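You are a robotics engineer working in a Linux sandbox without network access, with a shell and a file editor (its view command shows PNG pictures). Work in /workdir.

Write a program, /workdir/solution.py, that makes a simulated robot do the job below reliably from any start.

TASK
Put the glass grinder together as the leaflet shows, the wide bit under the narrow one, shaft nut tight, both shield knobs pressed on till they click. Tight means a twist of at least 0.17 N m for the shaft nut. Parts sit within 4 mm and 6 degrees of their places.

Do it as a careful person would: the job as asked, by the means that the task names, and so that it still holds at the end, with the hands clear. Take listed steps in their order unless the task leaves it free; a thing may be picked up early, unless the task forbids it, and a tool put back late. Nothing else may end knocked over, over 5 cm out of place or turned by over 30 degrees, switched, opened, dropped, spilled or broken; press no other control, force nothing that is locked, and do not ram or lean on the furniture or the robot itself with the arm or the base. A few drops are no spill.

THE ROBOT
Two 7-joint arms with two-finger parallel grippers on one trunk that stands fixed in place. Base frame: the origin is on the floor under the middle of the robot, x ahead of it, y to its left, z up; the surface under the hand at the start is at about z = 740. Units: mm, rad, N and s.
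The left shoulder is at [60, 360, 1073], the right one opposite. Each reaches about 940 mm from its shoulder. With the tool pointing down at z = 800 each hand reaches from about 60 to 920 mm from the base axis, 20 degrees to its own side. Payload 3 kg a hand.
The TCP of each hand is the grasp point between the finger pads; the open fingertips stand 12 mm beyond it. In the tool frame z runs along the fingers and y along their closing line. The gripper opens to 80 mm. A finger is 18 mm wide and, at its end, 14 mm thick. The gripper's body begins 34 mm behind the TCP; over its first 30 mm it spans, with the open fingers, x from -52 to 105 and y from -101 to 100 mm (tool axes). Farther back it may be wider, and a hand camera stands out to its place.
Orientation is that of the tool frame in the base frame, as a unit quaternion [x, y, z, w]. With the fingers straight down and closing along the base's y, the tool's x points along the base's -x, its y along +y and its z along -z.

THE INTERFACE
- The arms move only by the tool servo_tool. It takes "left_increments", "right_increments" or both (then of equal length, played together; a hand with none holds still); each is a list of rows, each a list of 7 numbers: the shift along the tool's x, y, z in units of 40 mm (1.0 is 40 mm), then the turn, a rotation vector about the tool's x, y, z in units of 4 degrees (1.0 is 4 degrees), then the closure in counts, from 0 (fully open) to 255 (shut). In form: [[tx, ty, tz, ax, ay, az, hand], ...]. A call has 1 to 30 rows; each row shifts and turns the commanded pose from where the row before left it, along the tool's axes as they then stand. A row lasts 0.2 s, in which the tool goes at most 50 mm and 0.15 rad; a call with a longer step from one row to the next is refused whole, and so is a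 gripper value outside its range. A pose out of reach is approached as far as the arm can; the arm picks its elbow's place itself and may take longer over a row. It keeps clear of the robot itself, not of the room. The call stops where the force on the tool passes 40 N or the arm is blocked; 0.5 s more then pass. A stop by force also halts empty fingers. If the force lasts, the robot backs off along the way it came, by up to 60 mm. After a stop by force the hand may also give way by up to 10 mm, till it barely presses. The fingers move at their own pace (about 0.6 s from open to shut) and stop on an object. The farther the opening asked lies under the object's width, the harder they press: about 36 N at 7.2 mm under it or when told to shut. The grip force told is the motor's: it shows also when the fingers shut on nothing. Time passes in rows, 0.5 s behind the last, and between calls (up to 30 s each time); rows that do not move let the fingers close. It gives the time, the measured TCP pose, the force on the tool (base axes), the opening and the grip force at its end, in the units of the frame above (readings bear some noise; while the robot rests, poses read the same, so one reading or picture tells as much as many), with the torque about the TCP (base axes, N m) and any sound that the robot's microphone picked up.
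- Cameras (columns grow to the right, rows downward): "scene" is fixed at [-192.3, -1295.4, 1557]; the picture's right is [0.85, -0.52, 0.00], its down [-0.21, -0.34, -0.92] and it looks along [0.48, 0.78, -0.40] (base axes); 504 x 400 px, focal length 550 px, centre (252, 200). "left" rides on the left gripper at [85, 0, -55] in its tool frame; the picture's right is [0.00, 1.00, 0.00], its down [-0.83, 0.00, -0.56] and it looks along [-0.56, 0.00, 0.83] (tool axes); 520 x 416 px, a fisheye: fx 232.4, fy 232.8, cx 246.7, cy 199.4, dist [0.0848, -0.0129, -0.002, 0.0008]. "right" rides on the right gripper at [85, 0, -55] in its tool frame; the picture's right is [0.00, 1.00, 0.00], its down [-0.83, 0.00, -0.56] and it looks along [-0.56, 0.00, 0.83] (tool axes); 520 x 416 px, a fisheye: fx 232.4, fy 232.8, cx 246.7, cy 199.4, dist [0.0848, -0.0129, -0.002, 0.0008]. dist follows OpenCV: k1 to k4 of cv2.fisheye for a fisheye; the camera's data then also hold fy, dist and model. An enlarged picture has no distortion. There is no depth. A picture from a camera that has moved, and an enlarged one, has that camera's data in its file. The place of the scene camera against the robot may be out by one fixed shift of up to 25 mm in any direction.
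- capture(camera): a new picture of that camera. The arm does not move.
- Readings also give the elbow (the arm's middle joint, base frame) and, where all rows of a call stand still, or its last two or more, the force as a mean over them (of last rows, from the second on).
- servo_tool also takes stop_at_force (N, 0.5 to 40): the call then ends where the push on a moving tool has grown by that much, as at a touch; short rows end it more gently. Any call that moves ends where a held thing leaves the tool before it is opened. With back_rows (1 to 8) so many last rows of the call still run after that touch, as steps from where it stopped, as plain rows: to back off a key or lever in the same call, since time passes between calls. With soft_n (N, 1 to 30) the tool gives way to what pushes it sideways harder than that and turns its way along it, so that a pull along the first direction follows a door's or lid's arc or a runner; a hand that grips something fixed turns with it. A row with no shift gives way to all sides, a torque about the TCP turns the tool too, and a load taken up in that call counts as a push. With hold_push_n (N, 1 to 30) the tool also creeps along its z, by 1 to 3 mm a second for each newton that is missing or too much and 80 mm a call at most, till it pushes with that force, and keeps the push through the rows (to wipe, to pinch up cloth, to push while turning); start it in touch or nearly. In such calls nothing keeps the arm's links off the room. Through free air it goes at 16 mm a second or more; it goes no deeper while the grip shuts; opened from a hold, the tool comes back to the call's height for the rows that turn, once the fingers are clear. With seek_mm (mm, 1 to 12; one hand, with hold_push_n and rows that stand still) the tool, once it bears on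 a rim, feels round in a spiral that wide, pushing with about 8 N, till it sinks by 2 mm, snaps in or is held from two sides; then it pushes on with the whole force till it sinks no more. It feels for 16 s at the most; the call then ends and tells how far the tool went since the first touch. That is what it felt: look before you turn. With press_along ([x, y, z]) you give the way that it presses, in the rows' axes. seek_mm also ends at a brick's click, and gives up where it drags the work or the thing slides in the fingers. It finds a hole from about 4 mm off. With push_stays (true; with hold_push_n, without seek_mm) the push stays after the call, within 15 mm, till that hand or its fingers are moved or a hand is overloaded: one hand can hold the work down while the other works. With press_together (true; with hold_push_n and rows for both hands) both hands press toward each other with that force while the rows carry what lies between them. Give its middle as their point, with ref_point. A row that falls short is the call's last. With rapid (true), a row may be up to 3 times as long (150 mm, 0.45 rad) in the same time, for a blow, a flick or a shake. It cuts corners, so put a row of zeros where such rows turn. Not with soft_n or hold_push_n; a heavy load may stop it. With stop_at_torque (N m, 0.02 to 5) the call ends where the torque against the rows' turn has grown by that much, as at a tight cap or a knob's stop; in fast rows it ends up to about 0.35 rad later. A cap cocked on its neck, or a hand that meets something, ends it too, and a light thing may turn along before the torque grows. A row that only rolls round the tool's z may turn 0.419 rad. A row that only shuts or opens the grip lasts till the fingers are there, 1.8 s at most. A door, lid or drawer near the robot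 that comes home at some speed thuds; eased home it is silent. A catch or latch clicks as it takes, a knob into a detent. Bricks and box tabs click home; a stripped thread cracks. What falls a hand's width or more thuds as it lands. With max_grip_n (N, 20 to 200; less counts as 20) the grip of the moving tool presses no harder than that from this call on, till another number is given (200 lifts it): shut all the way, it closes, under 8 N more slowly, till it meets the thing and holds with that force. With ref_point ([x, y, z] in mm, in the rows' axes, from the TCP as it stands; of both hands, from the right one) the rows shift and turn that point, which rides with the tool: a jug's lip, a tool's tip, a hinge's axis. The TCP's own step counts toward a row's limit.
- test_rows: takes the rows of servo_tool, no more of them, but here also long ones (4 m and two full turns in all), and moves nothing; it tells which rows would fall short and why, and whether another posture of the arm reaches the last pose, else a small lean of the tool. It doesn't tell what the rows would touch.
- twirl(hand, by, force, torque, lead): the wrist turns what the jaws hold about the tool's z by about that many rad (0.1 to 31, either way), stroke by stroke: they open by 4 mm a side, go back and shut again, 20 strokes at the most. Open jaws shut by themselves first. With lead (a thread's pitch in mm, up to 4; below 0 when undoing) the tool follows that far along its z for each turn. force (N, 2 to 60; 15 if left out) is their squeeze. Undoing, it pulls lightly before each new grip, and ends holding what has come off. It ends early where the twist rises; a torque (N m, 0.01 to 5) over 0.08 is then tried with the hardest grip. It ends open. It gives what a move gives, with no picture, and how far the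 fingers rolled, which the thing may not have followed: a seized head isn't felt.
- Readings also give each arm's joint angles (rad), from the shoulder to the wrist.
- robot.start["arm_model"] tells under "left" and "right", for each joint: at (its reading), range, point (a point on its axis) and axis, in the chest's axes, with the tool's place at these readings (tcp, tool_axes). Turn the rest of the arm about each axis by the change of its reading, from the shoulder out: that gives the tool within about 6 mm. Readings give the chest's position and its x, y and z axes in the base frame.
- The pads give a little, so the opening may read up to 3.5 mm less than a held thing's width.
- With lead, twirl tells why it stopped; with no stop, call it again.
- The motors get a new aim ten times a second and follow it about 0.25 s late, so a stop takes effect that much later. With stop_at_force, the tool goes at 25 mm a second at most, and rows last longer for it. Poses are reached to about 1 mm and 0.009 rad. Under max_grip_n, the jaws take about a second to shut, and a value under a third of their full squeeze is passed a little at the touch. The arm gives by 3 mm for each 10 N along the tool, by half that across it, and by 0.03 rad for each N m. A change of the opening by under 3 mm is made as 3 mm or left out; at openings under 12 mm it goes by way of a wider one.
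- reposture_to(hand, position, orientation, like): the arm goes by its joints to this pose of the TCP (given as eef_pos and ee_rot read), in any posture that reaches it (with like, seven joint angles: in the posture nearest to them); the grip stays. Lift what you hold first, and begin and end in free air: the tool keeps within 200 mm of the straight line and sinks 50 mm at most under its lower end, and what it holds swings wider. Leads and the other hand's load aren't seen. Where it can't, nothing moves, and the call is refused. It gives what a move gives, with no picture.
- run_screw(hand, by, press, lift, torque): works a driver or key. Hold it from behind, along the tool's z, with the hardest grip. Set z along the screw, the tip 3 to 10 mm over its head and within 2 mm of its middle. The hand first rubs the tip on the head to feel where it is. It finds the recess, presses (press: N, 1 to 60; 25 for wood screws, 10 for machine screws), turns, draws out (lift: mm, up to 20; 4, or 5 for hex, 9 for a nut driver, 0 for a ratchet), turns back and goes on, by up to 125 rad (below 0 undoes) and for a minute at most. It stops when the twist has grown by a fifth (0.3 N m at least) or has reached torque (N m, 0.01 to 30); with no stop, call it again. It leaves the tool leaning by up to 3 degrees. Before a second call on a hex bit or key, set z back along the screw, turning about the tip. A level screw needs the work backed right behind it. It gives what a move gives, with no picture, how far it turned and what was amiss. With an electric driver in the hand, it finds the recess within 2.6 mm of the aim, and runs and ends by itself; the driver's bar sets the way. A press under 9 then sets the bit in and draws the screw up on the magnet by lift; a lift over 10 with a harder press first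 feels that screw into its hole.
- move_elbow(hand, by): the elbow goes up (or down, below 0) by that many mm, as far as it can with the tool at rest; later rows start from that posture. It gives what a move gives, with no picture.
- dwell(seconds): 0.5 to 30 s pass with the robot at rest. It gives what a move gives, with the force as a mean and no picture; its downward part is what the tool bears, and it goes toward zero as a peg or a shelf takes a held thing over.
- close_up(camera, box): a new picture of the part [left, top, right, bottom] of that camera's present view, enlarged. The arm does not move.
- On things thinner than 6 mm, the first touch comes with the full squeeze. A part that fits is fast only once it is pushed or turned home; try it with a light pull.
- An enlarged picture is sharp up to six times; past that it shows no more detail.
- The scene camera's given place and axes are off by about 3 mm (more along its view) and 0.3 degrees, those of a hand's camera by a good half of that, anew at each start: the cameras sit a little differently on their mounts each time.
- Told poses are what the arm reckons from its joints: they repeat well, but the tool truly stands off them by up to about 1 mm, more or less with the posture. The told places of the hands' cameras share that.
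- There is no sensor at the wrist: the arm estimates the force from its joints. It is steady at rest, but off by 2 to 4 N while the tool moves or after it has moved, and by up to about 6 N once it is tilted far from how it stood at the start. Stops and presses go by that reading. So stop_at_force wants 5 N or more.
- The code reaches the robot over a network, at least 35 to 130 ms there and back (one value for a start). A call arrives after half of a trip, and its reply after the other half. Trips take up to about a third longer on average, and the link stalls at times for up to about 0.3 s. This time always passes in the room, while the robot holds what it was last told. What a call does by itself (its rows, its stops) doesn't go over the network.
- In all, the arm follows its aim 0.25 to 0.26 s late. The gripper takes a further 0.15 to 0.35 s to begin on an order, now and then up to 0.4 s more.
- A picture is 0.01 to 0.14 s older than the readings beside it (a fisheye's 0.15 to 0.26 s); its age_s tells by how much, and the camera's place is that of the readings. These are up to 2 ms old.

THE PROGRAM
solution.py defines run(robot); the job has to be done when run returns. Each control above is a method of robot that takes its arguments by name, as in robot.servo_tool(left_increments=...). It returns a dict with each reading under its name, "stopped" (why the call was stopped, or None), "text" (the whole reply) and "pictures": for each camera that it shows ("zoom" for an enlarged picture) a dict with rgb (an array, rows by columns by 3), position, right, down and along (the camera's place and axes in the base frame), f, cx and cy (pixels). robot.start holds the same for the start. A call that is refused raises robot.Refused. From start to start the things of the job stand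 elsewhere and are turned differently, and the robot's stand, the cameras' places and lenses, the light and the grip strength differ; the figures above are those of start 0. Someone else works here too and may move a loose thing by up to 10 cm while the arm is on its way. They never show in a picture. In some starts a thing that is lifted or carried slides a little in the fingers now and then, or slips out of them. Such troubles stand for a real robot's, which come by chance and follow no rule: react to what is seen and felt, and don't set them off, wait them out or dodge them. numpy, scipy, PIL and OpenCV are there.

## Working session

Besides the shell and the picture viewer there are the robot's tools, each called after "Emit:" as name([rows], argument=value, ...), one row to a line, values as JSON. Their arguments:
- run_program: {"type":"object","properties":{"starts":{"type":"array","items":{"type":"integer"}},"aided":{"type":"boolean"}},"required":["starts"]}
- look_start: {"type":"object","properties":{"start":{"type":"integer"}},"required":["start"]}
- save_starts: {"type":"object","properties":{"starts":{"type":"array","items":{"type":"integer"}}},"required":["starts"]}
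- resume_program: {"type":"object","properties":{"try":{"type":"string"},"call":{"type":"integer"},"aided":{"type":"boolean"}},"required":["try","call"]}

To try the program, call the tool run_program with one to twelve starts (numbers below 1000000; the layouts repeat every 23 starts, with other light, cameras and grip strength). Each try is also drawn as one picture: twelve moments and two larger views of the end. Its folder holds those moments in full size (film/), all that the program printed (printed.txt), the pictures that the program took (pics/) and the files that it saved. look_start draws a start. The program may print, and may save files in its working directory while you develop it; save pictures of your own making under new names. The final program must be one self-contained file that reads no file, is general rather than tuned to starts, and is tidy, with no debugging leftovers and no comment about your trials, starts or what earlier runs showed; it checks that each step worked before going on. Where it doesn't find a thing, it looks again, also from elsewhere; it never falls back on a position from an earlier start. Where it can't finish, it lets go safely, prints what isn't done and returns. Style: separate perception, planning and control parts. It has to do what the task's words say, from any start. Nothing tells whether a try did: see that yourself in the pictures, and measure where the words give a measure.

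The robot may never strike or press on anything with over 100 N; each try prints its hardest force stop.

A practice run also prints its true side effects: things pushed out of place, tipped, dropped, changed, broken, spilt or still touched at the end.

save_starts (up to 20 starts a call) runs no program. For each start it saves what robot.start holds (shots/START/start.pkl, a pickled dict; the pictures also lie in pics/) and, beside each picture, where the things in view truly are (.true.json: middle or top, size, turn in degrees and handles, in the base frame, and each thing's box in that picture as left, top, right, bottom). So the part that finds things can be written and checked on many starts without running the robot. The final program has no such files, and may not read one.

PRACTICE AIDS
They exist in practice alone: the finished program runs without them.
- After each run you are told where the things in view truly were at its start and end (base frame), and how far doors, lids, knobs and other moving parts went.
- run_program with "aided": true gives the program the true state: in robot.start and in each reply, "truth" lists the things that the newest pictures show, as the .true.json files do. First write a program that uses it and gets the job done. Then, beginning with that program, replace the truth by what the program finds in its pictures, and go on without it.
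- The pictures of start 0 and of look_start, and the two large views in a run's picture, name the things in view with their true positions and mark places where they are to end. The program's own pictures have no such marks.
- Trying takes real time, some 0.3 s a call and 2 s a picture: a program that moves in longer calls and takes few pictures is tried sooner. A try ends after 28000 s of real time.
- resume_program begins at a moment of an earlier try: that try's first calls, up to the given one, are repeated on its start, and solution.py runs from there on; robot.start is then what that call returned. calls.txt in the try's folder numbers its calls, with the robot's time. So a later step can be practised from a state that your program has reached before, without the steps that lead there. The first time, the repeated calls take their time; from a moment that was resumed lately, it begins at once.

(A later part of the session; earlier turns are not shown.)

```bash
cd /workdir && cat src/vision.py
```

```text
from parts import *

# ======================================================================
# PERCEPTION: pictures, and fitting known shapes to them
# ======================================================================

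NOMINAL_MOUNT = shift(85, 0, -55) @ turn(Y, -34.25) @ turn(Z, 90)
TABLE_TINT = np.array([1.0, 0.685, 0.54])
# Ranges of hue (degrees) and saturation after white balance.
COLOURS = {"table": (13, 25, 0.29, 0.64), "red": (-20, 11.5, 0.6, 2), "orange": (11.5, 27, 0.63, 2),
           "yellow": (29, 65, 0.65, 2), "brass": (22, 58, 0.64, 2), "wood": (24.5, 48, 0.36, 0.8),
           "blue": (202, 255, 0.3, 2), "teal": (140, 202, 0.25, 2), "grey": (-99, 400, -1, 0.28)}
LEVELS = np.arange(256, dtype=np.float32)
PLAY_DOWN_SHADE = np.eye(3) - 0.4 / 3


def ramp(values, middle, width):
    return np.clip((values - middle) / width + 0.5, 0, 1)


def sample(image, pixels):
    """An image's values at an array of (column, row) points."""
    flat = pixels.reshape(len(pixels), -1, 2).astype(np.float32)
    return cv2.remap(image, flat, None, cv2.INTER_LINEAR).reshape(pixels.shape[:-1] + image.shape[2:])


def tones(rgb):
    """A picture in log channels, with brightness played down against colour."""
    return cv2.transform(cv2.LUT(rgb, np.log(LEVELS + 20)), PLAY_DOWN_SHADE)


def gradients(image):
    return cv2.Scharr(image, -1, 1, 0, scale=1 / 32), cv2.Scharr(image, -1, 0, 1, scale=1 / 32)


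class Camera:
    """A hand's camera: its lens, its place on the tool and its white balance."""

    def __init__(self, picture):
        self.matrix = np.array([[picture["f"], 0, picture["cx"]], [0, picture["fy"], picture["cy"]], [0, 0, 1]])
        self.distortion = np.array(picture["dist"], float)
        self.size = np.array(picture["rgb"].shape[1::-1])
        self.mount = NOMINAL_MOUNT.copy()
        self.gain = np.ones(3)

    def boxes(self, tool, points):
        """Square parts of the fisheye picture that show the points between them; its last rows show the palm."""
        local = carry(inverse(tool @ self.mount), points)
        flat = local[:, :2] / np.maximum(local[:, 2:], 1.0)
        pixels = cv2.fisheye.distortPoints(flat[None], self.matrix, self.distortion)[0]
        free = self.size[0], min(self.size[1], self.matrix[1, 2] + 0.72 * self.matrix[1, 1])
        low, high = np.clip([pixels.min(0) - 15, pixels.max(0) + 15], 0, free)
        half = np.clip(max(high - low) / 2, 54, 150)
        ticks = [(a + half, b - half) if b - a > 2 * half + 60 else ((a + b) / 2,) for a, b in zip(low, high)]
        middles = np.clip(list(itertools.product(*ticks)), half, np.subtract(free, half))
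        return [[int(value) for value in (*(middle - half), *(middle + half))] for middle in middles]

    def balance(self, views):
        """Sets the white balance by the table top."""
        pixels = np.vstack([view.rgb[::8, ::8].reshape(-1, 3) for view in views]).astype(np.float32)
        hue, saturation, _ = cv2.cvtColor(pixels[None], cv2.COLOR_RGB2HSV)[0].T
        table = pixels[(hue < 26) & (saturation > 0.3) & (saturation < 0.7)]
        gain = TABLE_TINT / np.median(table / table[:, :1], axis=0)
        self.gain = gain / gain.max()


class View:
    """An enlarged picture, with the pose and the opening of the hand that took it."""

    def __init__(self, picture, position, opening, camera):
        axes = Rotation.from_matrix(np.stack([picture["right"], picture["down"], picture["along"]], 1)).as_matrix()
        self.tool = frame(axes @ NOMINAL_MOUNT[:3, :3].T, position)
        self.hand = (hand_shape(round(opening)), self.tool)
        self.camera, self.rgb = camera, np.ascontiguousarray(picture["rgb"], np.uint8)
        self.focal, self.middle = picture["f"], np.array([picture["cx"], picture["cy"]]) - 0.5
        self.size = np.array(self.rgb.shape[1::-1])

    @property
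    def pose(self):
        return self.tool @ self.camera.mount

    @property
    def eye(self):
        return self.pose[:3, 3]

    def project(self, points):
        local = carry(inverse(self.pose), points)
        return local[..., :2] / np.maximum(local[..., 2:], 1.0) * self.focal + self.middle

    def shows(self, pixels, border=4):
        return (np.minimum(pixels, self.size - 1 - pixels) > border).all(-1)

    def scale(self, point):
        """Pixels to the millimetre at a point."""
        return self.focal / max(carry(inverse(self.pose), point)[2], 1.0)

    @functools.lru_cache(5)
    def slopes(self):
        """Gradients of the tones along the columns and along the rows."""
        return gradients(cv2.GaussianBlur(tones(self.rgb), (0, 0), 0.9))

    @functools.lru_cache(5)
    def mask(self, colour):
        """How much each pixel has the named colour, from 0 to 1."""
        image = cv2.transform(cv2.GaussianBlur(self.rgb, (0, 0), 0.7), np.diag(self.camera.gain))
        hue, saturation, value = cv2.split(cv2.cvtColor(image, cv2.COLOR_RGB2HSV_FULL))
        hues, depths = (LEVELS * 360 / 256 + 40) % 360 - 40, LEVELS / 255
        lights = LEVELS / float(np.median(value[::8, ::8]) + 5)
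        if colour == "black":
            dim = cv2.LUT(value, ramp(-lights, -0.95, 0.3)) * cv2.LUT(saturation, ramp(-depths, -0.3, 0.1))
            return np.maximum(cv2.LUT(value, ramp(-lights, -0.3, 0.15)), dim)
        if colour == "white":
            return cv2.LUT(value, ramp(lights, 0.85, 0.3)) * cv2.LUT(saturation, ramp(-depths, -0.22, 0.08))
        low, high, pale, deep = COLOURS[colour]
        return (cv2.LUT(hue, ramp(hues, low, 3) * ramp(-hues, -high, 3)) * cv2.LUT(value, ramp(depths, 0.07, 0.06))
                * cv2.LUT(saturation, ramp(depths, pale, 0.08) * ramp(-depths, -deep, 0.08)))

    def uncovered(self, pieces):
        """A mask of the pixels that show neither the fingers nor any of some convex pieces, given by their corners."""
        mask = np.ones(self.rgb.shape[:2], np.float32)
        pieces = np.vstack([carry(self.tool, self.hand[0].pieces[:6]), *pieces])
        ahead = (carry(inverse(self.pose), pieces)[..., 2] > 10).all(1)
        for corners in np.clip(self.project(pieces[ahead]), -4000, 4000).round().astype(np.int32):
            cv2.fillConvexPoly(mask, cv2.convexHull(corners), 0.0)
        return mask

    def in_the_way(self, blockers, centre, radius):
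        """Those of the bodies, and the hand itself, that may hide a ball."""
        way, found = self.eye - centre, [self.hand]
        for shape, pose in blockers:
            offset = carry(pose, shape.centre) - centre
            if length(offset - way * min(max(offset @ way / (way @ way), 0), 1)) < shape.radius + radius:
                found.append((shape, pose))
        return found

    def unhidden(self, points, blockers):
        free, eye = self.shows(self.project(points)), self.eye
        for shape, pose in blockers:
            own = inverse(pose)
            free[free] = ~shape.hides(carry(own, points[free]), carry(own, eye), 1.0)
        return free

    def outline(self, shape, pose, blockers, most):
        """A body's edges as seen here: points, outward ways, weights, which are contours; and the share in sight."""
        points, outward, weights, contour = shape.outline(carry(inverse(pose), self.eye), most)
        points, outward = carry(pose, points), outward @ pose[:3, :3].T
        free = self.unhidden(points, blockers)
        return points[free], outward[free], weights[free], contour[free], weights[free].sum() / (weights.sum() + 1e-9)

    def normals(self, points, outward):
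        """Where edges lie in the picture, their outward normals there, and how these shift as the edges move."""
        pose = self.pose
        local, out = (points - pose[:3, 3]) @ pose[:3, :3], outward @ pose[:3, :3]
        normals = unit(out[:, :2])
        flat = local[:, :2] / local[:, 2:]
        pull = np.column_stack([normals, -(normals * flat).sum(1)]) * self.focal / local[:, 2:]
        return flat * self.focal + self.middle, normals, pull @ pose[:3, :3].T

    def nearest_edges(self, pixels, normals, reach):
        """For each pixel: how far along its normal the likeliest edge lies, and how much that edge stands out."""
        side = 5
        steps = np.arange(-reach - side, reach + side + 1, dtype=np.float32)
        normals, pixels = normals.astype(np.float32), pixels.astype(np.float32)
        probes = pixels[:, None] + steps[:, None] * normals[:, None]
        aside = (normals[:, ::-1] * np.float32([-2, 2]))[:, None]
        columns, rows = (sample(slope, probes - aside) + sample(slope, probes) + sample(slope, probes + aside)
                         for slope in self.slopes())
        cosine, sine = normals[:, None, :1] / 3, normals[:, None, 1:] / 3
        across, along = (np.sqrt(np.einsum("ijk,ijk->ij", slope, slope))
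                         for slope in (columns * cosine + rows * sine, rows * cosine - columns * sine))
        inner = across[:, side:-side]
        strength = inner - np.minimum(across[:, :-2 * side], across[:, 2 * side:])
        peaks = ((inner >= across[:, side - 1:-side - 1]) & (inner > across[:, side + 1:1 - side])
                 & (inner > 2 * along[:, side:-side]) & (strength > 0.008))
        merit = np.sqrt(peaks * strength) * np.exp(-0.5 * (steps[side:-side] / (0.6 * reach)) ** 2)
        index, best = np.arange(len(pixels)), merit.argmax(1)
        before, peak, after = (across[index, best + side + k] for k in (-1, 0, 1))
        offsets = steps[best + side] + np.clip(0.5 * (before - after) / (before - 2 * peak + after - 1e-9), -0.5, 0.5)
        return offsets, (strength * peaks)[index, best]

    def responses(self, colour, centre, radius, step):
        """Maps around a ball for a search in steps: edges in 8 ways, the colour's slope, their corner and scale."""
        scale, middle = self.scale(centre), self.project(centre)
        half = 1.5 * radius * scale + 10
        left, top = np.clip(middle - half, 0, self.size - 24).astype(int)
        right, bottom = np.clip(middle + half, (left + 24, top + 24), self.size).astype(int)
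        factor = min(1.0, 1.5 / (step * scale))
        image, mask = (cv2.resize(whole, None, fx=factor, fy=factor, interpolation=cv2.INTER_AREA) for whole in
                       (tones(self.rgb[top:bottom, left:right]), self.mask(colour)[top:bottom, left:right]))
        columns, rows = gradients(cv2.GaussianBlur(image, (0, 0), 0.7))
        xx, xy, yy = (np.einsum("ijk,ijk->ij", a, b) for a, b in ((columns, columns), (columns, rows), (rows, rows)))
        energy = [np.sqrt(abs(xx + yy + (xx - yy) * math.cos(k * math.pi / 4) + 2 * xy * math.sin(k * math.pi / 4)) / 2)
                  for k in range(8)]
        edges = [np.maximum(energy[k] - 1.5 * energy[(k + 4) % 8], 0) for k in range(8)]
        blur = max(0.6, 0.6 * step * scale * factor)
        edges = np.array([cv2.GaussianBlur(edge / (edge + 0.045), (0, 0), blur) for edge in edges])
        return edges, gradients(cv2.GaussianBlur(mask, (0, 0), 1.3 * blur) * 3.3 * blur), (left, top), factor


def balanced(weights, normals):
    """Weights that sum to 1, in which the few edges that run across the rest count for more."""
    spread = normals.T @ (normals * weights[:, None]) / weights.sum() + 0.08 * np.eye(2)
    weights = weights * (normals @ np.linalg.inv(spread) * normals).sum(1)
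    return weights / weights.sum()


class Tracing:
    """A body's edges as one picture should show them, kept in the body's frame while its pose is fitted."""

    def __init__(self, shape, pose, view, blockers):
        self.view, self.radius = view, shape.radius
        hiding = view.in_the_way(blockers, carry(pose, shape.centre), shape.radius)
        points, outward, self.weights, self.contour, self.share = view.outline(shape, pose, hiding, 150 + 2 * shape.radius)
        self.points, self.outward = carry(inverse(pose), points), outward @ pose[:3, :3]
        self.scale = view.scale(carry(pose, shape.centre))

    def __bool__(self):
        return len(self.points) >= 4

    def terms(self, pose, reach):
        """What the picture says about a pose: edge points, their shift per mm, their misses (mm) and weights."""
        points = carry(pose, self.points)
        pixels, normals, pull = self.view.normals(points, self.outward @ pose[:3, :3].T)
        span = max(2, round(reach * self.scale))
        offsets, strength = self.view.nearest_edges(pixels, normals, span)
        # The samples of one picture share their errors, so together they count for a few only.
        worth = min(1.0, (8 + self.radius / 4) / self.weights.sum()) / (0.1 + 0.25 / self.scale) ** 2
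        weights = worth * self.weights * strength / (strength + 0.025) / (1 + (offsets / (0.35 * span)) ** 2)
        return points, pull / self.scale, offsets / self.scale, weights


def belief(shifts, turns, axes=np.eye(3), pivot=(0, 0, 0)):
    """The information matrix of a pose that is known to so many mm and degrees along the given axes.

    The shifts are those of a pivot, which is given from the body's middle.
    """
    basis = np.kron(np.eye(2), axes)
    basis[3:, :3] = np.cross(np.eye(3), pivot) @ axes
    return basis @ np.diag(1 / np.array([*shifts, *np.radians(turns)]) ** 2) @ basis.T


FREE = belief((15, 15, 15), (20, 20, 20))
LEVEL = belief((15, 15, 0.7), (0.1, 0.1, 20))


def deviation(pose, reference, centre):
    turned = cv2.Rodrigues(pose[:3, :3] @ reference[:3, :3].T)[0][:, 0]
    return np.hstack([carry(pose, centre) - carry(reference, centre), turned])


def fit(shape, start, views, blockers, trust, reaches, riders=()):
    """Moves a body from a first guess till its edges meet those in the pictures; reaches are in mm.

    Riders are further bodies, with their poses in the first one's frame, that move with it.
    """
    pose, traced, group = start, None, [(shape, SAME), *riders]
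    for reach in reaches:
        if traced is None or gap(pose, traced)[0] > 2.5 or gap(pose, traced)[1] > 1.5:
            traced, bodies = pose, [(member, pose @ own) for member, own in group]
            tracings = [(Tracing(*body, view, [*blockers, *bodies[:k], *bodies[k + 1:]]), group[k][1])
                        for view in views for k, body in enumerate(bodies)]
        centre = carry(pose, shape.centre)
        normal, right = trust.copy(), -trust @ deviation(pose, start, shape.centre)
        for tracing, own in tracings:
            if tracing:
                points, pull, misses, weights = tracing.terms(pose @ own, reach)
                rows = np.hstack([pull, cross(points - centre, pull)])
                normal += rows.T @ (rows * weights[:, None])
                right += rows.T @ (weights * misses)
        pose = nudged(pose, np.linalg.solve(normal, right), centre)
    return pose


def agreement(kind, pose, views, blockers):
    """How well the pictures bear out a pose, from 0 to 1, by its edges and by its colour ending at them."""
    met, coloured, seen, rim = 0.0, 0.0, 0.0, 0.0
    for view in views:
        tracing = Tracing(kind.shape, pose, view, blockers)
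        if not tracing:
            continue
        pixels, normals, _ = view.normals(carry(pose, tracing.points), tracing.outward @ pose[:3, :3].T)
        slack = 0.6 + 0.3 * tracing.scale
        offsets, strength = view.nearest_edges(pixels, normals, max(2, round(2 * slack)))
        weights = tracing.share * balanced(tracing.weights, normals)
        met += weights @ (ramp(strength, 0.018, 0.02) * np.exp(-0.5 * (offsets / slack) ** 2))
        inside, outside = (sample(view.mask(kind.colour), pixels + side * normals * (tracing.scale + 1)) for side in SIDES)
        coloured += (weights * tracing.contour) @ (inside * (1 - 0.7 * outside))
        seen, rim = seen + tracing.share, rim + weights @ tracing.contour
    return met / max(seen, 0.35 * len(views)) * (0.3 + 0.7 * min(1.0, coloured / (rim + 1e-9) / kind.coloured))


def scan(kind, poses, offsets, views, blockers, step):
    """A coarse score for each of the poses at each of the offsets."""
    scores, seen = np.zeros((len(poses), len(offsets))), np.zeros((len(poses), 1))
    centre, reach = carry(poses[0], kind.shape.centre), np.linalg.norm(offsets, axis=1).max()
    for view in views:
        edges, slopes, corner, factor = view.responses(kind.colour, centre, kind.shape.radius + reach, step)
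        height, width = edges.shape[1:]
        hiding = view.in_the_way(blockers, centre, kind.shape.radius)
        own = inverse(view.pose)
        moves = (own[:3, :3] @ offsets.T).astype(np.float32)[:, :, None]
        focal, (left, top) = np.float32(view.focal * factor), np.float32((view.middle + 0.5 - corner) * factor)
        for k, pose in enumerate(poses):
            points, outward, weights, contour, share = view.outline(kind.shape, pose, hiding, 50 + kind.shape.radius / 2)
            if len(points) < 4:
                continue
            normals = view.normals(points, outward)[1].astype(np.float32)
            ways = np.round(np.arctan2(normals[:, 1], normals[:, 0]) * 8 / math.pi).astype(np.int32) % 8
            x, y, z = carry(own, points).T.astype(np.float32)[:, None] + moves
            cell = (np.clip(y / z * focal + top, 0, height - 1).astype(np.int32) * width
                    + np.clip(x / z * focal + left, 0, width - 1).astype(np.int32))
            fall = np.clip(-slopes[0].take(cell) * normals[:, 0] - slopes[1].take(cell) * normals[:, 1], -0.3, 1.0)
            weights = balanced(weights, normals).astype(np.float32)
            scores[k] += share * (edges.take(cell + ways * height * width) @ weights + 0.7 * fall @ (weights * contour))
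            seen[k] += share
    return scores / np.maximum(seen, 0.35 * len(views))


def patch(radius, step, *axes):
    """Offsets that fill a disc or a ball spanned by the axes."""
    ticks = np.arange(-math.ceil(radius / step), math.ceil(radius / step) + 1) * step
    grid = np.array(list(itertools.product(ticks, repeat=len(axes))))
    return grid[np.linalg.norm(grid, axis=1) <= radius + step / 2] @ np.array(axes)


def search(kind, poses, offsets, views, blockers, step, trust, tries):
    """The best of the poses and offsets, fitted to the pictures, and its agreement."""
    scores = scan(kind, poses, offsets, views, blockers, step)
    tried, best = [], (0.0, poses[0])
    for flat_index in np.argsort(-scores, axis=None)[:200]:
        k, j = divmod(flat_index, len(offsets))
        guess = moved(poses[k], offsets[j])
        apart = [kind.gap(guess, other) for other in tried]
        if any(distance < 2.2 * step and math.radians(angle) * kind.shape.radius < 3 * step for distance, angle in apart):
            continue
        if len(tried) == tries or (tried and scores[k, j] < 0.7 * scores.max()):
            break
        tried.append(guess)
        pose = fit(kind.shape, guess, views, blockers, trust, np.geomspace(1.5 * step, 0.7, 6))
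        best = max(best, (agreement(kind, pose, views, blockers), pose), key=lambda found: found[0])
    return best[1], best[0]


def calibrate(camera, thing, views, blockers):
    """Finds the camera's true place on the tool from a thing seen all round, and the thing's pose with it."""
    shape, start = thing.kind.shape, thing.pose
    trust = np.zeros((12, 12))
    trust[:6, :6], trust[6:, 6:] = belief((2, 2, 2), (0.25, 0.25, 0.25)), LEVEL
    guesses = [start @ turn(Z, yaw) for yaw in (-1.2, 0, 1.2)]
    loose = belief((3, 3, 2), (0.4, 0.4, 1))
    seen = [search(thing.kind, guesses, patch(12, 1.2, X, Y), [view], blockers, 1.2, loose, 3)[0] for view in views]
    for reach in (1.2, 1.5, 1.2, 1.0, 0.8, 0.7):
        normal = trust.copy()
        right = -trust @ np.hstack([deviation(camera.mount, NOMINAL_MOUNT, 0 * Z),
                                    deviation(thing.pose, start, shape.centre)])
        for view, pose in zip(views, seen):
            tracing, axes = Tracing(shape, pose, view, blockers), view.tool[:3, :3]
            if tracing:
                points, pull, misses, weights = tracing.terms(pose, reach)
                rows = np.hstack([-pull @ axes, -cross(points - view.eye, pull) @ axes,
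                                  pull, cross(points - thing.centre, pull)])
                normal += rows.T @ (rows * weights[:, None])
                right += rows.T @ (weights * (misses + rows[:, 6:] @ deviation(pose, thing.pose, shape.centre)))
        step = np.linalg.solve(normal, right)
        camera.mount = nudged(camera.mount, step[:6], camera.mount[:3, 3])
        thing.pose = nudged(thing.pose, step[6:], thing.centre)
        seen = [thing.pose] * len(views)


@functools.lru_cache(None)
def lying_turns(kind, step):
    """The turns in which a thing can rest on a level top, so close that its rim moves by about two steps."""
    count = 4 * math.ceil(2 * math.pi * kind.shape.radius / (2 * step) / 4)
    turns = []
    for lie in kind.lies:
        kept = []
        for yaw in np.arange(count) * 360 / count:
            pose = turn(Z, yaw) @ lie
            if kept and kind.gap(pose, kept[0])[1] < 1.0:
                break
            kept.append(pose)
        turns += kept
    return turns
```

```bash
cd /workdir && cat src/survey.py src/kin.py src/space.py
```

```text
from vision import *

# ======================================================================
# PERCEPTION: what stands where on the table
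# ======================================================================

SURE, LIKELY, DOUBTFUL = 0.6, 0.42, 0.3
RESTING = belief((15, 15, 1.0), (0.4, 0.4, 20))


class Scene:
    """The things found so far, the fixed obstacles, and the part of the table top that things may stand on."""

    def __init__(self):
        self.things, self.fixtures = [], []
        self.low, self.high = np.array([240.0, -560.0]), np.array([1200.0, 1000.0])

    def add(self, kind, pose):
        self.things.append(Thing(kind, pose))
        return self.things[-1]

    def of_kind(self, kind):
        return [thing for thing in self.things if thing.kind is kind]

    def bodies(self, *left_out):
        return [thing.body for thing in self.things if thing not in left_out]

    def floors(self, points, *left_out):
        """The height of the top on which something would lie at each point."""
        heights = np.full(len(points), TABLE)
        for thing in self.things:
            if thing.kind.bears and thing not in left_out:
                low, high = thing.kind.shape.boxes[0]
                x, y = (points[:, :2] - thing.pose[:2, 3]).dot(thing.pose[:2, :2]).T
                over = (x > low[0]) & (x < high[0]) & (y > low[1]) & (y < high[1])
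                heights[over] = np.maximum(heights[over], carry(thing.pose, (0, 0, high[2]))[2])
        return heights

    def cells(self, step):
        ticks = [np.arange(low, high, step) for low, high in zip(self.low, self.high)]
        return np.stack([*np.meshgrid(*ticks, indexing="ij"), np.full([len(t) for t in ticks], TABLE)], -1)

    def pieces(self, floors):
        """The corners of the convex pieces of all things, but for the bases of some that serve as floors."""
        return [carry(thing.pose, thing.kind.shape.pieces[thing in floors:]) for thing in self.things]


def votes(points, colour, views, pieces):
    """For each of a sheet of points: the share of the pictures with a free sight of it that show the colour there."""
    coloured, seen = np.zeros((2, *points.shape[:2]), np.float32)
    points = points.astype(np.float32)
    for view in views:
        free = view.uncovered(pieces)
        x, y, depth = cv2.split(cv2.transform(points, inverse(view.pose)[:3]))
        zoom = np.float32(view.focal) / np.maximum(depth, 1)
        columns, rows = x * zoom + np.float32(view.middle[0]), y * zoom + np.float32(view.middle[1])
        coloured += cv2.remap(view.mask(colour) * free, columns, rows, cv2.INTER_LINEAR)
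        seen += cv2.remap(free, columns, rows, cv2.INTER_LINEAR)
    return coloured / (seen + 0.5)


def find_walls(scene, views):
    """Bounds the table by where its colour ends, and stands walls at its far and left edges."""
    cells = scene.cells(8.0)
    top = votes(cells, "table", views, []) > 0.4
    for axis in (0, 1):
        ticks = np.moveaxis(cells[..., axis], axis, 0)[:, 0][top.sum(1 - axis) >= 12]
        scene.high[axis] = ticks.max()
    stand_walls(scene)


def stand_walls(scene):
    far, left = scene.high
    for xs, ys, zs in (((far, far + 200), (-1500, left + 200), (0, 2500)), ((-500, far), (left, left + 200), (0, 2500)),
                       ((240, far), (-1500, left), (TABLE - 200, TABLE))):
        scene.fixtures.append((Shape(400).box(xs, ys, zs, weight=0), SAME))


def leaflet_stand(leaflet):
    """A body that fills the room under the leaflet."""
    stand = Shape(20)
    for height in range(50, 251, 50):
        stand.box((0.58 * height + 6, 200), (-170, 170), (0, height), weight=0)
    return stand, flat_pose(*leaflet.pose[:2, 3], TABLE, heading(leaflet.pose[:3, 1]) - 90)


def likely_spots(scene, kind, views, rise, floors):
    """Where the colour of a thing gathers in about its size, rise above the table or a floor; the likeliest first."""
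    size = min(kind.shape.radius / 3, np.sort(np.ptp(kind.shape.bounds, axis=0))[1] / 2)
    step = min(10.0, max(3.5, size / 3))
    cells = scene.cells(step)
    others = [thing for thing in scene.things if thing not in floors]
    cells[..., 2] = scene.floors(cells.reshape(-1, 3), *others).reshape(cells.shape[:2]) + rise
    shares = votes(cells, kind.colour, views, scene.pieces(floors))
    blobs = cv2.GaussianBlur(shares, (0, 0), size / step) - 0.7 * cv2.GaussianBlur(shares, (0, 0), 3 * size / step)
    reach = 2 * round(2 * size / step) + 1
    peaks = (blobs == cv2.dilate(blobs, np.ones((reach, reach)))) & (blobs > max(0.015, 0.15 * blobs.max()))
    return cells[peaks][np.argsort(-blobs[peaks])]


def best_views(views, spot, radius, blockers, count):
    """The pictures that show most of a ball, and largest."""
    probes = spot + ring(8) * radius * 0.7
    views = sorted((view for view in views if view.shows(view.project(spot))), key=lambda view: -view.scale(spot))[:8]
    merits = [view.unhidden(probes, view.in_the_way(blockers, spot, radius)).mean() ** 2 * view.scale(spot) for view in views]
    return [views[k] for k in np.argsort(merits)[::-1][:count] if merits[k] > 0.2 * max(merits)]


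def find_lying(scene, kind, spot, within, views, trust=RESTING):
    """The pose in which a thing best rests near a spot, and how well the pictures agree with it."""
    step = round(max(1.2 + kind.shape.radius / 35, within / 8), 1)
    floors = [TABLE]
    if kind.shape.radius < 80:
        floors = np.unique(scene.floors(spot + patch(within, within / 2, X, Y)).round())
    poses = [kind.resting(lie, *spot[:2], floor) for lie in lying_turns(kind, step) for floor in floors]
    return search(kind, poses, patch(within, step, X, Y), views, scene.bodies(), step, trust, 3)


def find_tumbled(scene, kind, guess, views):
    """Like find_lying, near a first guess, for a thing that may lean on something."""
    step = round(2 + kind.shape.radius / 25, 1)
    swing = min(20.0, math.degrees(2 * step / kind.shape.radius))
    longest = np.argmax(np.ptp(kind.shape.bounds, axis=0))
    lies = sorted(lying_turns(kind, 1.3 * step), key=lambda lie: -abs(lie[:3, longest] @ guess[:3, longest]))
    tilts = [SAME] + [turn(axis, swing * k) for k in (1, 2) for axis in ring(5 * k)]
    centre = carry(guess, kind.shape.centre)
    poses = [shift(*centre) @ tilt @ lie @ shift(*-kind.shape.centre) for lie in lies[:16] for tilt in tilts]
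    return search(kind, poses, patch(4 * step, step, X, Y, Z), views, scene.bodies(), step, FREE, 6)


def refit(kind, pose, views, blockers, trust):
    """A pose fitted anew from close by, and how well the pictures agree with it."""
    pose = fit(kind.shape, pose, views, blockers, trust, (2.5, 2.0, 1.5, 1.0, 0.8, 0.7))
    return pose, agreement(kind, pose, views, blockers)


def refit_group(scene, members, views, start, trust):
    """Fits a thing to pictures along with the others that ride on it, and moves them all."""
    own = [inverse(members[0].pose) @ thing.pose for thing in members]
    riders = [(thing.kind.shape, pose) for thing, pose in zip(members[1:], own[1:])]
    base = fit(members[0].kind.shape, start, views, scene.bodies(*members), trust, (3, 2.5, 2, 1.5, 1, 0.8, 0.7), riders)
    for thing, pose in zip(members, own):
        thing.pose = base @ pose


def find_held(kind, tool, hold, views, blockers):
    """The pose of a part between the pads, where it may have slid or swung, and how well the pictures agree."""
    axes, pivot = tool[:3, :3], -tool[:3, :3] @ carry(hold, kind.shape.centre)
    kept = refit(kind, tool @ hold, views, blockers, belief((1.0, 0.4, 0.6), (1.0, 1.5, 1.0), axes, pivot))
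    swing = min(8.0, math.degrees(3 / kind.shape.radius))
    guesses = [tool @ turn(Y, swing * k) @ hold for k in sorted(range(-6, 7), key=abs)]
    slid = search(kind, guesses, patch(10, 1.2, axes[:, 0], axes[:, 2]), views, blockers, 1.2,
                  belief((5, 0.4, 5), (1.5, 10, 1.5), axes, pivot), 3)
    return slid if slid[1] > kept[1] + 0.08 else kept


def collides(scene, kind, pose):
    """Would the thing be sunk into another one there?"""
    centre = carry(pose, kind.shape.centre)
    return any(clearance(kind.shape, pose, *thing.body, 1.0) < -7 or length(centre - thing.centre) < 10
               for thing in scene.things)


def find_candidates(scene, kind, views, rise, floors=()):
    """Poses in which wide pictures may show a thing, with their agreement; the likeliest first."""
    doubtful = []
    for spot in likely_spots(scene, kind, views, rise, floors)[:8 if kind.shape.radius < 30 else 3]:
        near = best_views(views, spot, kind.shape.radius, scene.bodies(), 3)
        if near:
            found = find_lying(scene, kind, spot, 6 + 0.4 * kind.shape.radius, near, belief((15, 15, 1.5), (2, 2, 20)))
            if collides(scene, kind, found[0]):
                continue
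            if found[1] > LIKELY:
                yield found
            else:
                doubtful.append(found)
    yield from sorted(doubtful, key=lambda found: -found[1])
from survey import *

# ======================================================================
# PLANNING: kinematics
# ======================================================================

DOWNWARD = turn(Y, 180)


def tool_pose(position, yaw=0.0, lean=0.0):
    """A hand over a point; its camera looks toward yaw, and lean tips the fingers that way."""
    return shift(*position) @ turn(Z, yaw) @ turn(Y, -lean) @ DOWNWARD


def lean_and_yaw(pose):
    """Splits a hand's orientation into a lean from straight down (rotation vector) and a yaw."""
    axis = np.cross(-Z, pose[:3, 2])
    lean = unit(axis) * math.radians(angle_between(-Z, pose[:3, 2]))
    upright = cv2.Rodrigues(-lean)[0] @ pose[:3, :3]
    return lean, heading(-upright[:, 0])


class Kinematics:
    """One arm's joints, for many poses at a time."""

    def __init__(self, start, hand):
        model = start["arm_model"][hand]
        chest = frame(Rotation.from_matrix(np.transpose(start["chest axes"])).as_matrix(), start["chest position"])
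        self.at = np.array(model["at"])
        self.low, self.high = np.transpose(model["range"])
        self.points = carry(chest, model["point"])
        self.axes = unit(np.array(model["axis"]) @ chest[:3, :3].T)
        self.tool = chest @ frame(Rotation.from_matrix(np.transpose(model["tool_axes"])).as_matrix(), model["tcp"])
        self.skew = np.array([np.cross(np.eye(3), axis) for axis in self.axes])
        self.shoulder = self.points[0]
        self.mirror = float(np.sign(self.axes[0, 2]))
        wrist = carry(inverse(self.tool), self.points[5])
        self.wrist_depth, self.wrist_offset = -wrist[2], length(wrist[:2])

    def forward(self, joints):
        """Tool poses, joint points and joint axes."""
        count = len(joints)
        rotation, origin = np.tile(np.eye(3), (count, 1, 1)), np.zeros((count, 3))
        points, axes = np.zeros((2, count, 7, 3))
        angles = (joints - self.at)[:, :, None, None]
        steps = np.eye(3) + np.sin(angles) * self.skew + (1 - np.cos(angles)) * (self.skew @ self.skew)
        for k in range(7):
            points[:, k] = rotation @ self.points[k] + origin
            axes[:, k] = rotation @ self.axes[k]
            rotation = rotation @ steps[:, k]
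            origin = points[:, k] - rotation @ self.points[k]
        poses = np.tile(np.eye(4), (count, 1, 1))
        poses[:, :3, :3] = rotation @ self.tool[:3, :3]
        poses[:, :3, 3] = rotation @ self.tool[:3, 3] + origin
        return poses, points, axes

    def _converge(self, targets, joints, rounds, pull):
        """Damped least squares; pull draws the elbow toward the plane above the shoulder."""
        lever = 300.0
        for _ in range(rounds):
            poses, points, axes = self.forward(joints)
            error = np.hstack([(targets[:, :3, 3] - poses[:, :3, 3]) / lever,
                               rotvec(targets[:, :3, :3] @ poses[:, :3, :3].transpose(0, 2, 1))])
            jacobian = np.concatenate([np.cross(axes, poses[:, None, :3, 3] - points) / lever, axes], 2)
            wish = np.zeros_like(joints)
            wish[:, 2] = -pull * joints[:, 2]
            rest = error - np.einsum("nji,nj->ni", jacobian, wish)
            square = jacobian.transpose(0, 2, 1) @ jacobian + 2e-3 * np.eye(6)
            step = wish + (jacobian @ np.linalg.solve(square, rest[:, :, None]))[:, :, 0]
            joints = joints + step / np.maximum(1, np.abs(step).max(1, keepdims=True) / 0.35)
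            joints[:, :6] = np.clip(joints[:, :6], self.low[:6], self.high[:6])
            joints[:, 3] = np.maximum(joints[:, 3], 0.56)
        return joints, np.linalg.norm(error, axis=1) * lever

    def stretch(self, tools):
        """How far from the shoulder the wrist has to be at least for each pose."""
        way = tools[..., :3, 3] - self.wrist_depth * tools[..., :3, 2] - self.shoulder
        along = (way * tools[..., :3, 2]).sum(-1)
        return np.hypot(along, np.sqrt(np.maximum((way ** 2).sum(-1) - along ** 2, 0)) - self.wrist_offset)

    def links(self, joints):
        """The middles of balls that fill the forearm and the wrist."""
        _, (points,), (axes,) = self.forward(np.array([joints], float))
        elbow, wrist, bulge = points[3], points[5], 68 * axes[5]
        return np.array([*np.linspace(elbow, wrist, 5), wrist + bulge, wrist - bulge, points[6]])

    def spare(self, joints):
        """How far the joints are from their ends and from a stretched elbow (rad)."""
        room = np.minimum(joints - self.low, self.high - joints)
        return np.minimum(room.min(-1), 1.5 * (joints[..., 3] - 0.56))

    def solve(self, targets):
        """Elbow-up postures for the poses, and the room that each leaves (negative: out of reach)."""
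        targets = np.asarray(targets)
        way = targets[:, :3, 3] - self.shoulder
        bearing = np.arctan2(way[:, 1], way[:, 0])
        yaws = np.radians([lean_and_yaw(pose)[1] for pose in targets])
        joints = np.tile([0.0, 0.35, 0.0, 1.8, 0.0, 1.0, 0.0], (len(targets), 1))
        joints[:, 0], joints[:, 6] = self.mirror * bearing, self.mirror * (bearing - yaws)
        joints, _ = self._converge(targets, joints, 14, 0.5)
        joints, error = self._converge(targets, joints, 8, 0.0)
        middle = (self.low[6] + self.high[6]) / 2
        joints[:, 6] = (joints[:, 6] - middle + math.pi) % (2 * math.pi) - math.pi + middle
        return joints, np.where(error < 1.0, self.spare(joints), -error / 100)

    def track(self, joints, path):
        """The postures along a path of close poses, from a given posture, and the least room on it."""
        postures, room = [], np.inf
        joints = np.array([joints], float)
        for pose in path:
            joints, error = self._converge(pose[None], joints, 4, 0.0)
            postures.append(joints[0])
            room = min(room, self.spare(joints[0]) if error[0] < 4 else -1.0)
            if room < 0:
                break
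        return np.array(postures), room


def straight(a, b, step=40.0, swing=7.0):
    """Poses from a (left out) to b, at most step mm and swing degrees apart."""
    distance, angle = gap(a, b)
    count = max(1, math.ceil(distance / step), math.ceil(angle / swing))
    return [between(a, b, (k + 1) / count) for k in range(count)]


def sweep(a, b, long_way, step=40.0, swing=7.0):
    """Like straight, but the hand's lean and its yaw change apart, the yaw the short or the long way round."""
    (lean_a, yaw_a), (lean_b, yaw_b) = lean_and_yaw(a), lean_and_yaw(b)
    change = (yaw_b - yaw_a + 180) % 360 - 180
    if long_way:
        change -= math.copysign(360, change)
    angle = abs(change) + math.degrees(length(lean_b - lean_a))
    count = max(1, math.ceil(gap(a, b)[0] / step), math.ceil(angle / swing))
    path = []
    for share in (np.arange(count) + 1) / count:
        lean = cv2.Rodrigues(lean_a + share * (lean_b - lean_a))[0]
        rotation = lean @ (turn(Z, yaw_a + share * change) @ DOWNWARD)[:3, :3]
        path.append(frame(rotation, a[:3, 3] + share * (b[:3, 3] - a[:3, 3])))
    return path
from kin import *

# ======================================================================
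# PLANNING: free space, paths and viewpoints
# ======================================================================

LINK_RADIUS = 60.0
LINK = Shape(15.0).turned([(0, -50), (LINK_RADIUS, -50), (LINK_RADIUS, 50), (0, 50)], weight=0)
FULL_STRETCH = 712.0
CRUISING = 50.0


def parking_pose(arm):
    return tool_pose((420, 480 * arm.side, 1100))


def arm_bodies(arm, tool, joints, opening):
    return [(hand_shape(round(opening)), tool)] + [(LINK, shift(*ball)) for ball in arm.kinematics.links(joints)]


class Space:
    """Tells how much room a body or an arm has among obstacles."""

    def __init__(self, bodies):
        self.bodies = list(bodies)
        self.middles, self.halves = np.stack([shape.extent(pose) for shape, pose in self.bodies], 1)

    def nearby(self, middle, half, margin):
        """The obstacles that may lie within a margin of an upright box, the nearest first."""
        gaps = (abs(self.middles - middle) - self.halves - half).max(1)
        return [self.bodies[k] for k in np.argsort(gaps)[:(gaps < margin).sum()]]

    def room(self, shape, pose, cap, least=-np.inf):
        """The gap to the nearest obstacle, up to cap; it gives up once that is under least."""
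        for body in self.nearby(*shape.extent(pose), cap):
            cap = clearance(shape, pose, *body, cap)
            if cap < least:
                break
        return cap

    def distance(self, points, cap):
        bodies = self.nearby((points.max(0) + points.min(0)) / 2, np.ptp(points, axis=0) / 2, cap)
        distances = (shape.distance(carry(inverse(pose), points), cap) for shape, pose in bodies)
        return functools.reduce(np.minimum, distances, np.full(len(points), cap))

    def link_room(self, arm, joints):
        return self.distance(arm.kinematics.links(joints), 2 * LINK_RADIUS).min() - LINK_RADIUS


def reach_cost(arm, tools):
    """A first price for poses of the hand by their lean and by the arm's stretch; infinite out of reach."""
    lean = np.degrees(np.arccos(np.clip(-tools[..., 2, 2], -1, 1)))
    stretch = arm.kinematics.stretch(tools)
    cost = (lean / 45) ** 2 + np.maximum(0, (stretch - FULL_STRETCH + 50) / 50) ** 2
    return np.where((stretch < FULL_STRETCH) & (lean < 100), cost, np.inf)


def joint_cost(spare):
    return np.where(spare > 0.12, 2 * np.maximum(0, 1 - spare / 0.6) ** 2, np.inf)


def withdrawn(arm, pose, offset):
    """A pose of the hand shifted, and drawn toward the shoulder where that would take it out of reach."""
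    most = max(FULL_STRETCH - 12, arm.kinematics.stretch(pose))
    inward = unit((arm.kinematics.shoulder - pose[:3, 3]) * (1, 1, 0))
    pose = moved(pose, offset)
    return moved(pose, inward * max(0.0, 1.1 * (arm.kinematics.stretch(pose) - most)))


def climb(arm, pose, height):
    """Poses from a given one up to a height."""
    rise = max(height - pose[2, 3], 0.5)
    return [withdrawn(arm, pose, Z * part) for part in np.linspace(0, rise, math.ceil((rise - 1) / 20) + 1)]


def find_path(arm, target, space):
    """A way for a hand and its load: the legs of poses up and across, and the one down to the target; or None."""
    start = arm.pose
    shapes = [(hand_shape(round(arm.opening)), SAME)] + ([(arm.load.kind.shape, arm.hold)] if arm.load else [])
    corners = np.vstack([carry(own, shape.corners) for shape, own in shapes])

    def is_free(poses, margin):
        return all(space.room(shape, pose @ own, margin, margin) >= margin for shape, own in shapes
                   for pose in poses[len(poses) // 2::-1] + poses[len(poses) // 2 + 1:])

    def is_high(poses):
        return all(carry(pose, corners)[:, 2].min() > TABLE + CRUISING for pose in poses)

    def is_in_reach(poses):
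        postures, spare = arm.kinematics.track(arm.joints, poses)
        return spare > 0.03 and all(space.link_room(arm, joints) > 0 for joints in postures[1::2])

    if arm.kinematics.solve([target])[1][0] < 0:
        return None
    is_short = gap(start, target)[0] < 40 and gap(start, target)[1] < 15
    lowest = min(start[2, 3], target[2, 3])
    middle = np.array([520.0, 250.0 * arm.side, 1050.0])
    detours = [[]] + [[tool_pose(middle, yaw * arm.side)] for yaw in (-60, -130, 10)]
    for detour, rise in itertools.product(detours, (0, 25, 55, 90, 130, 180, 240, 310)):
        up, down = climb(arm, start, lowest + rise), climb(arm, target, lowest + rise)[::-1]
        stops, up, down = [up[-1], *detour, down[0]], up[1:], down[1:]
        for long_ways in itertools.product((False, True), repeat=len(stops) - 1):
            across = [sweep(a, b, long_way) for a, b, long_way in zip(stops, stops[1:], long_ways)]
            way = sum(across, [])
            if ((is_free(way, 2) if is_short else is_high(way) and is_free(stops[:1] + way, 22))
                    and is_free(up[1:] + down[:-1], 0) and is_in_reach(up[1::2] + way + down[::-2][::-1])):
                return [up, *across], down
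    return None


def find_viewpoint(arms, centre, radius, space, blockers, earlier):
    """An arm and a pose from which its camera sees a ball well, and from another side than the earlier eyes."""
    probes = centre + np.vstack([ring(6) * radius * 0.5, Z * 0])
    options = []
    for arm in arms:
        for farther, lean, yaw in itertools.product((1.0, 1.4, 2.0), (-22, 0, 18), range(0, 360, 20)):
            tool = tool_pose((0, 0, 0), yaw, lean)
            camera = tool @ arm.camera.mount
            eye = centre - camera[:3, 2] * (165 + 1.1 * radius) * farther
            tool = moved(tool, eye - camera[:3, 3])
            alike = sum(max(0.0, 1 - angle_between(eye - centre, other - centre) / 55) ** 2 for other in earlier)
            distance, angle = gap(arm.pose, tool)
            cost = reach_cost(arm, tool) + 1.5 * (farther - 1) + 8 * alike + distance / 700 + angle / 300
            options.append((float(cost), arm, tool, eye))
    best = (np.inf, None, None)
    for cost, arm, tool, eye in sorted(options, key=lambda option: option[0]):
        if cost >= best[0]:
            break
        hidden = np.zeros(len(probes), bool)
        for shape, pose in blockers:
            hidden |= shape.hides(carry(inverse(pose), probes), carry(inverse(pose), eye))
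        cost += 8 * hidden.mean()
        if cost >= best[0] or space.room(hand_shape(round(arm.opening)), tool, 28, 27) < 27:
            continue
        (joints,), (spare,) = arm.kinematics.solve([tool])
        cost += joint_cost(spare)
        if cost < best[0] and space.link_room(arm, joints) > 15:
            best = (cost, arm, tool)
    return best[1:]
```

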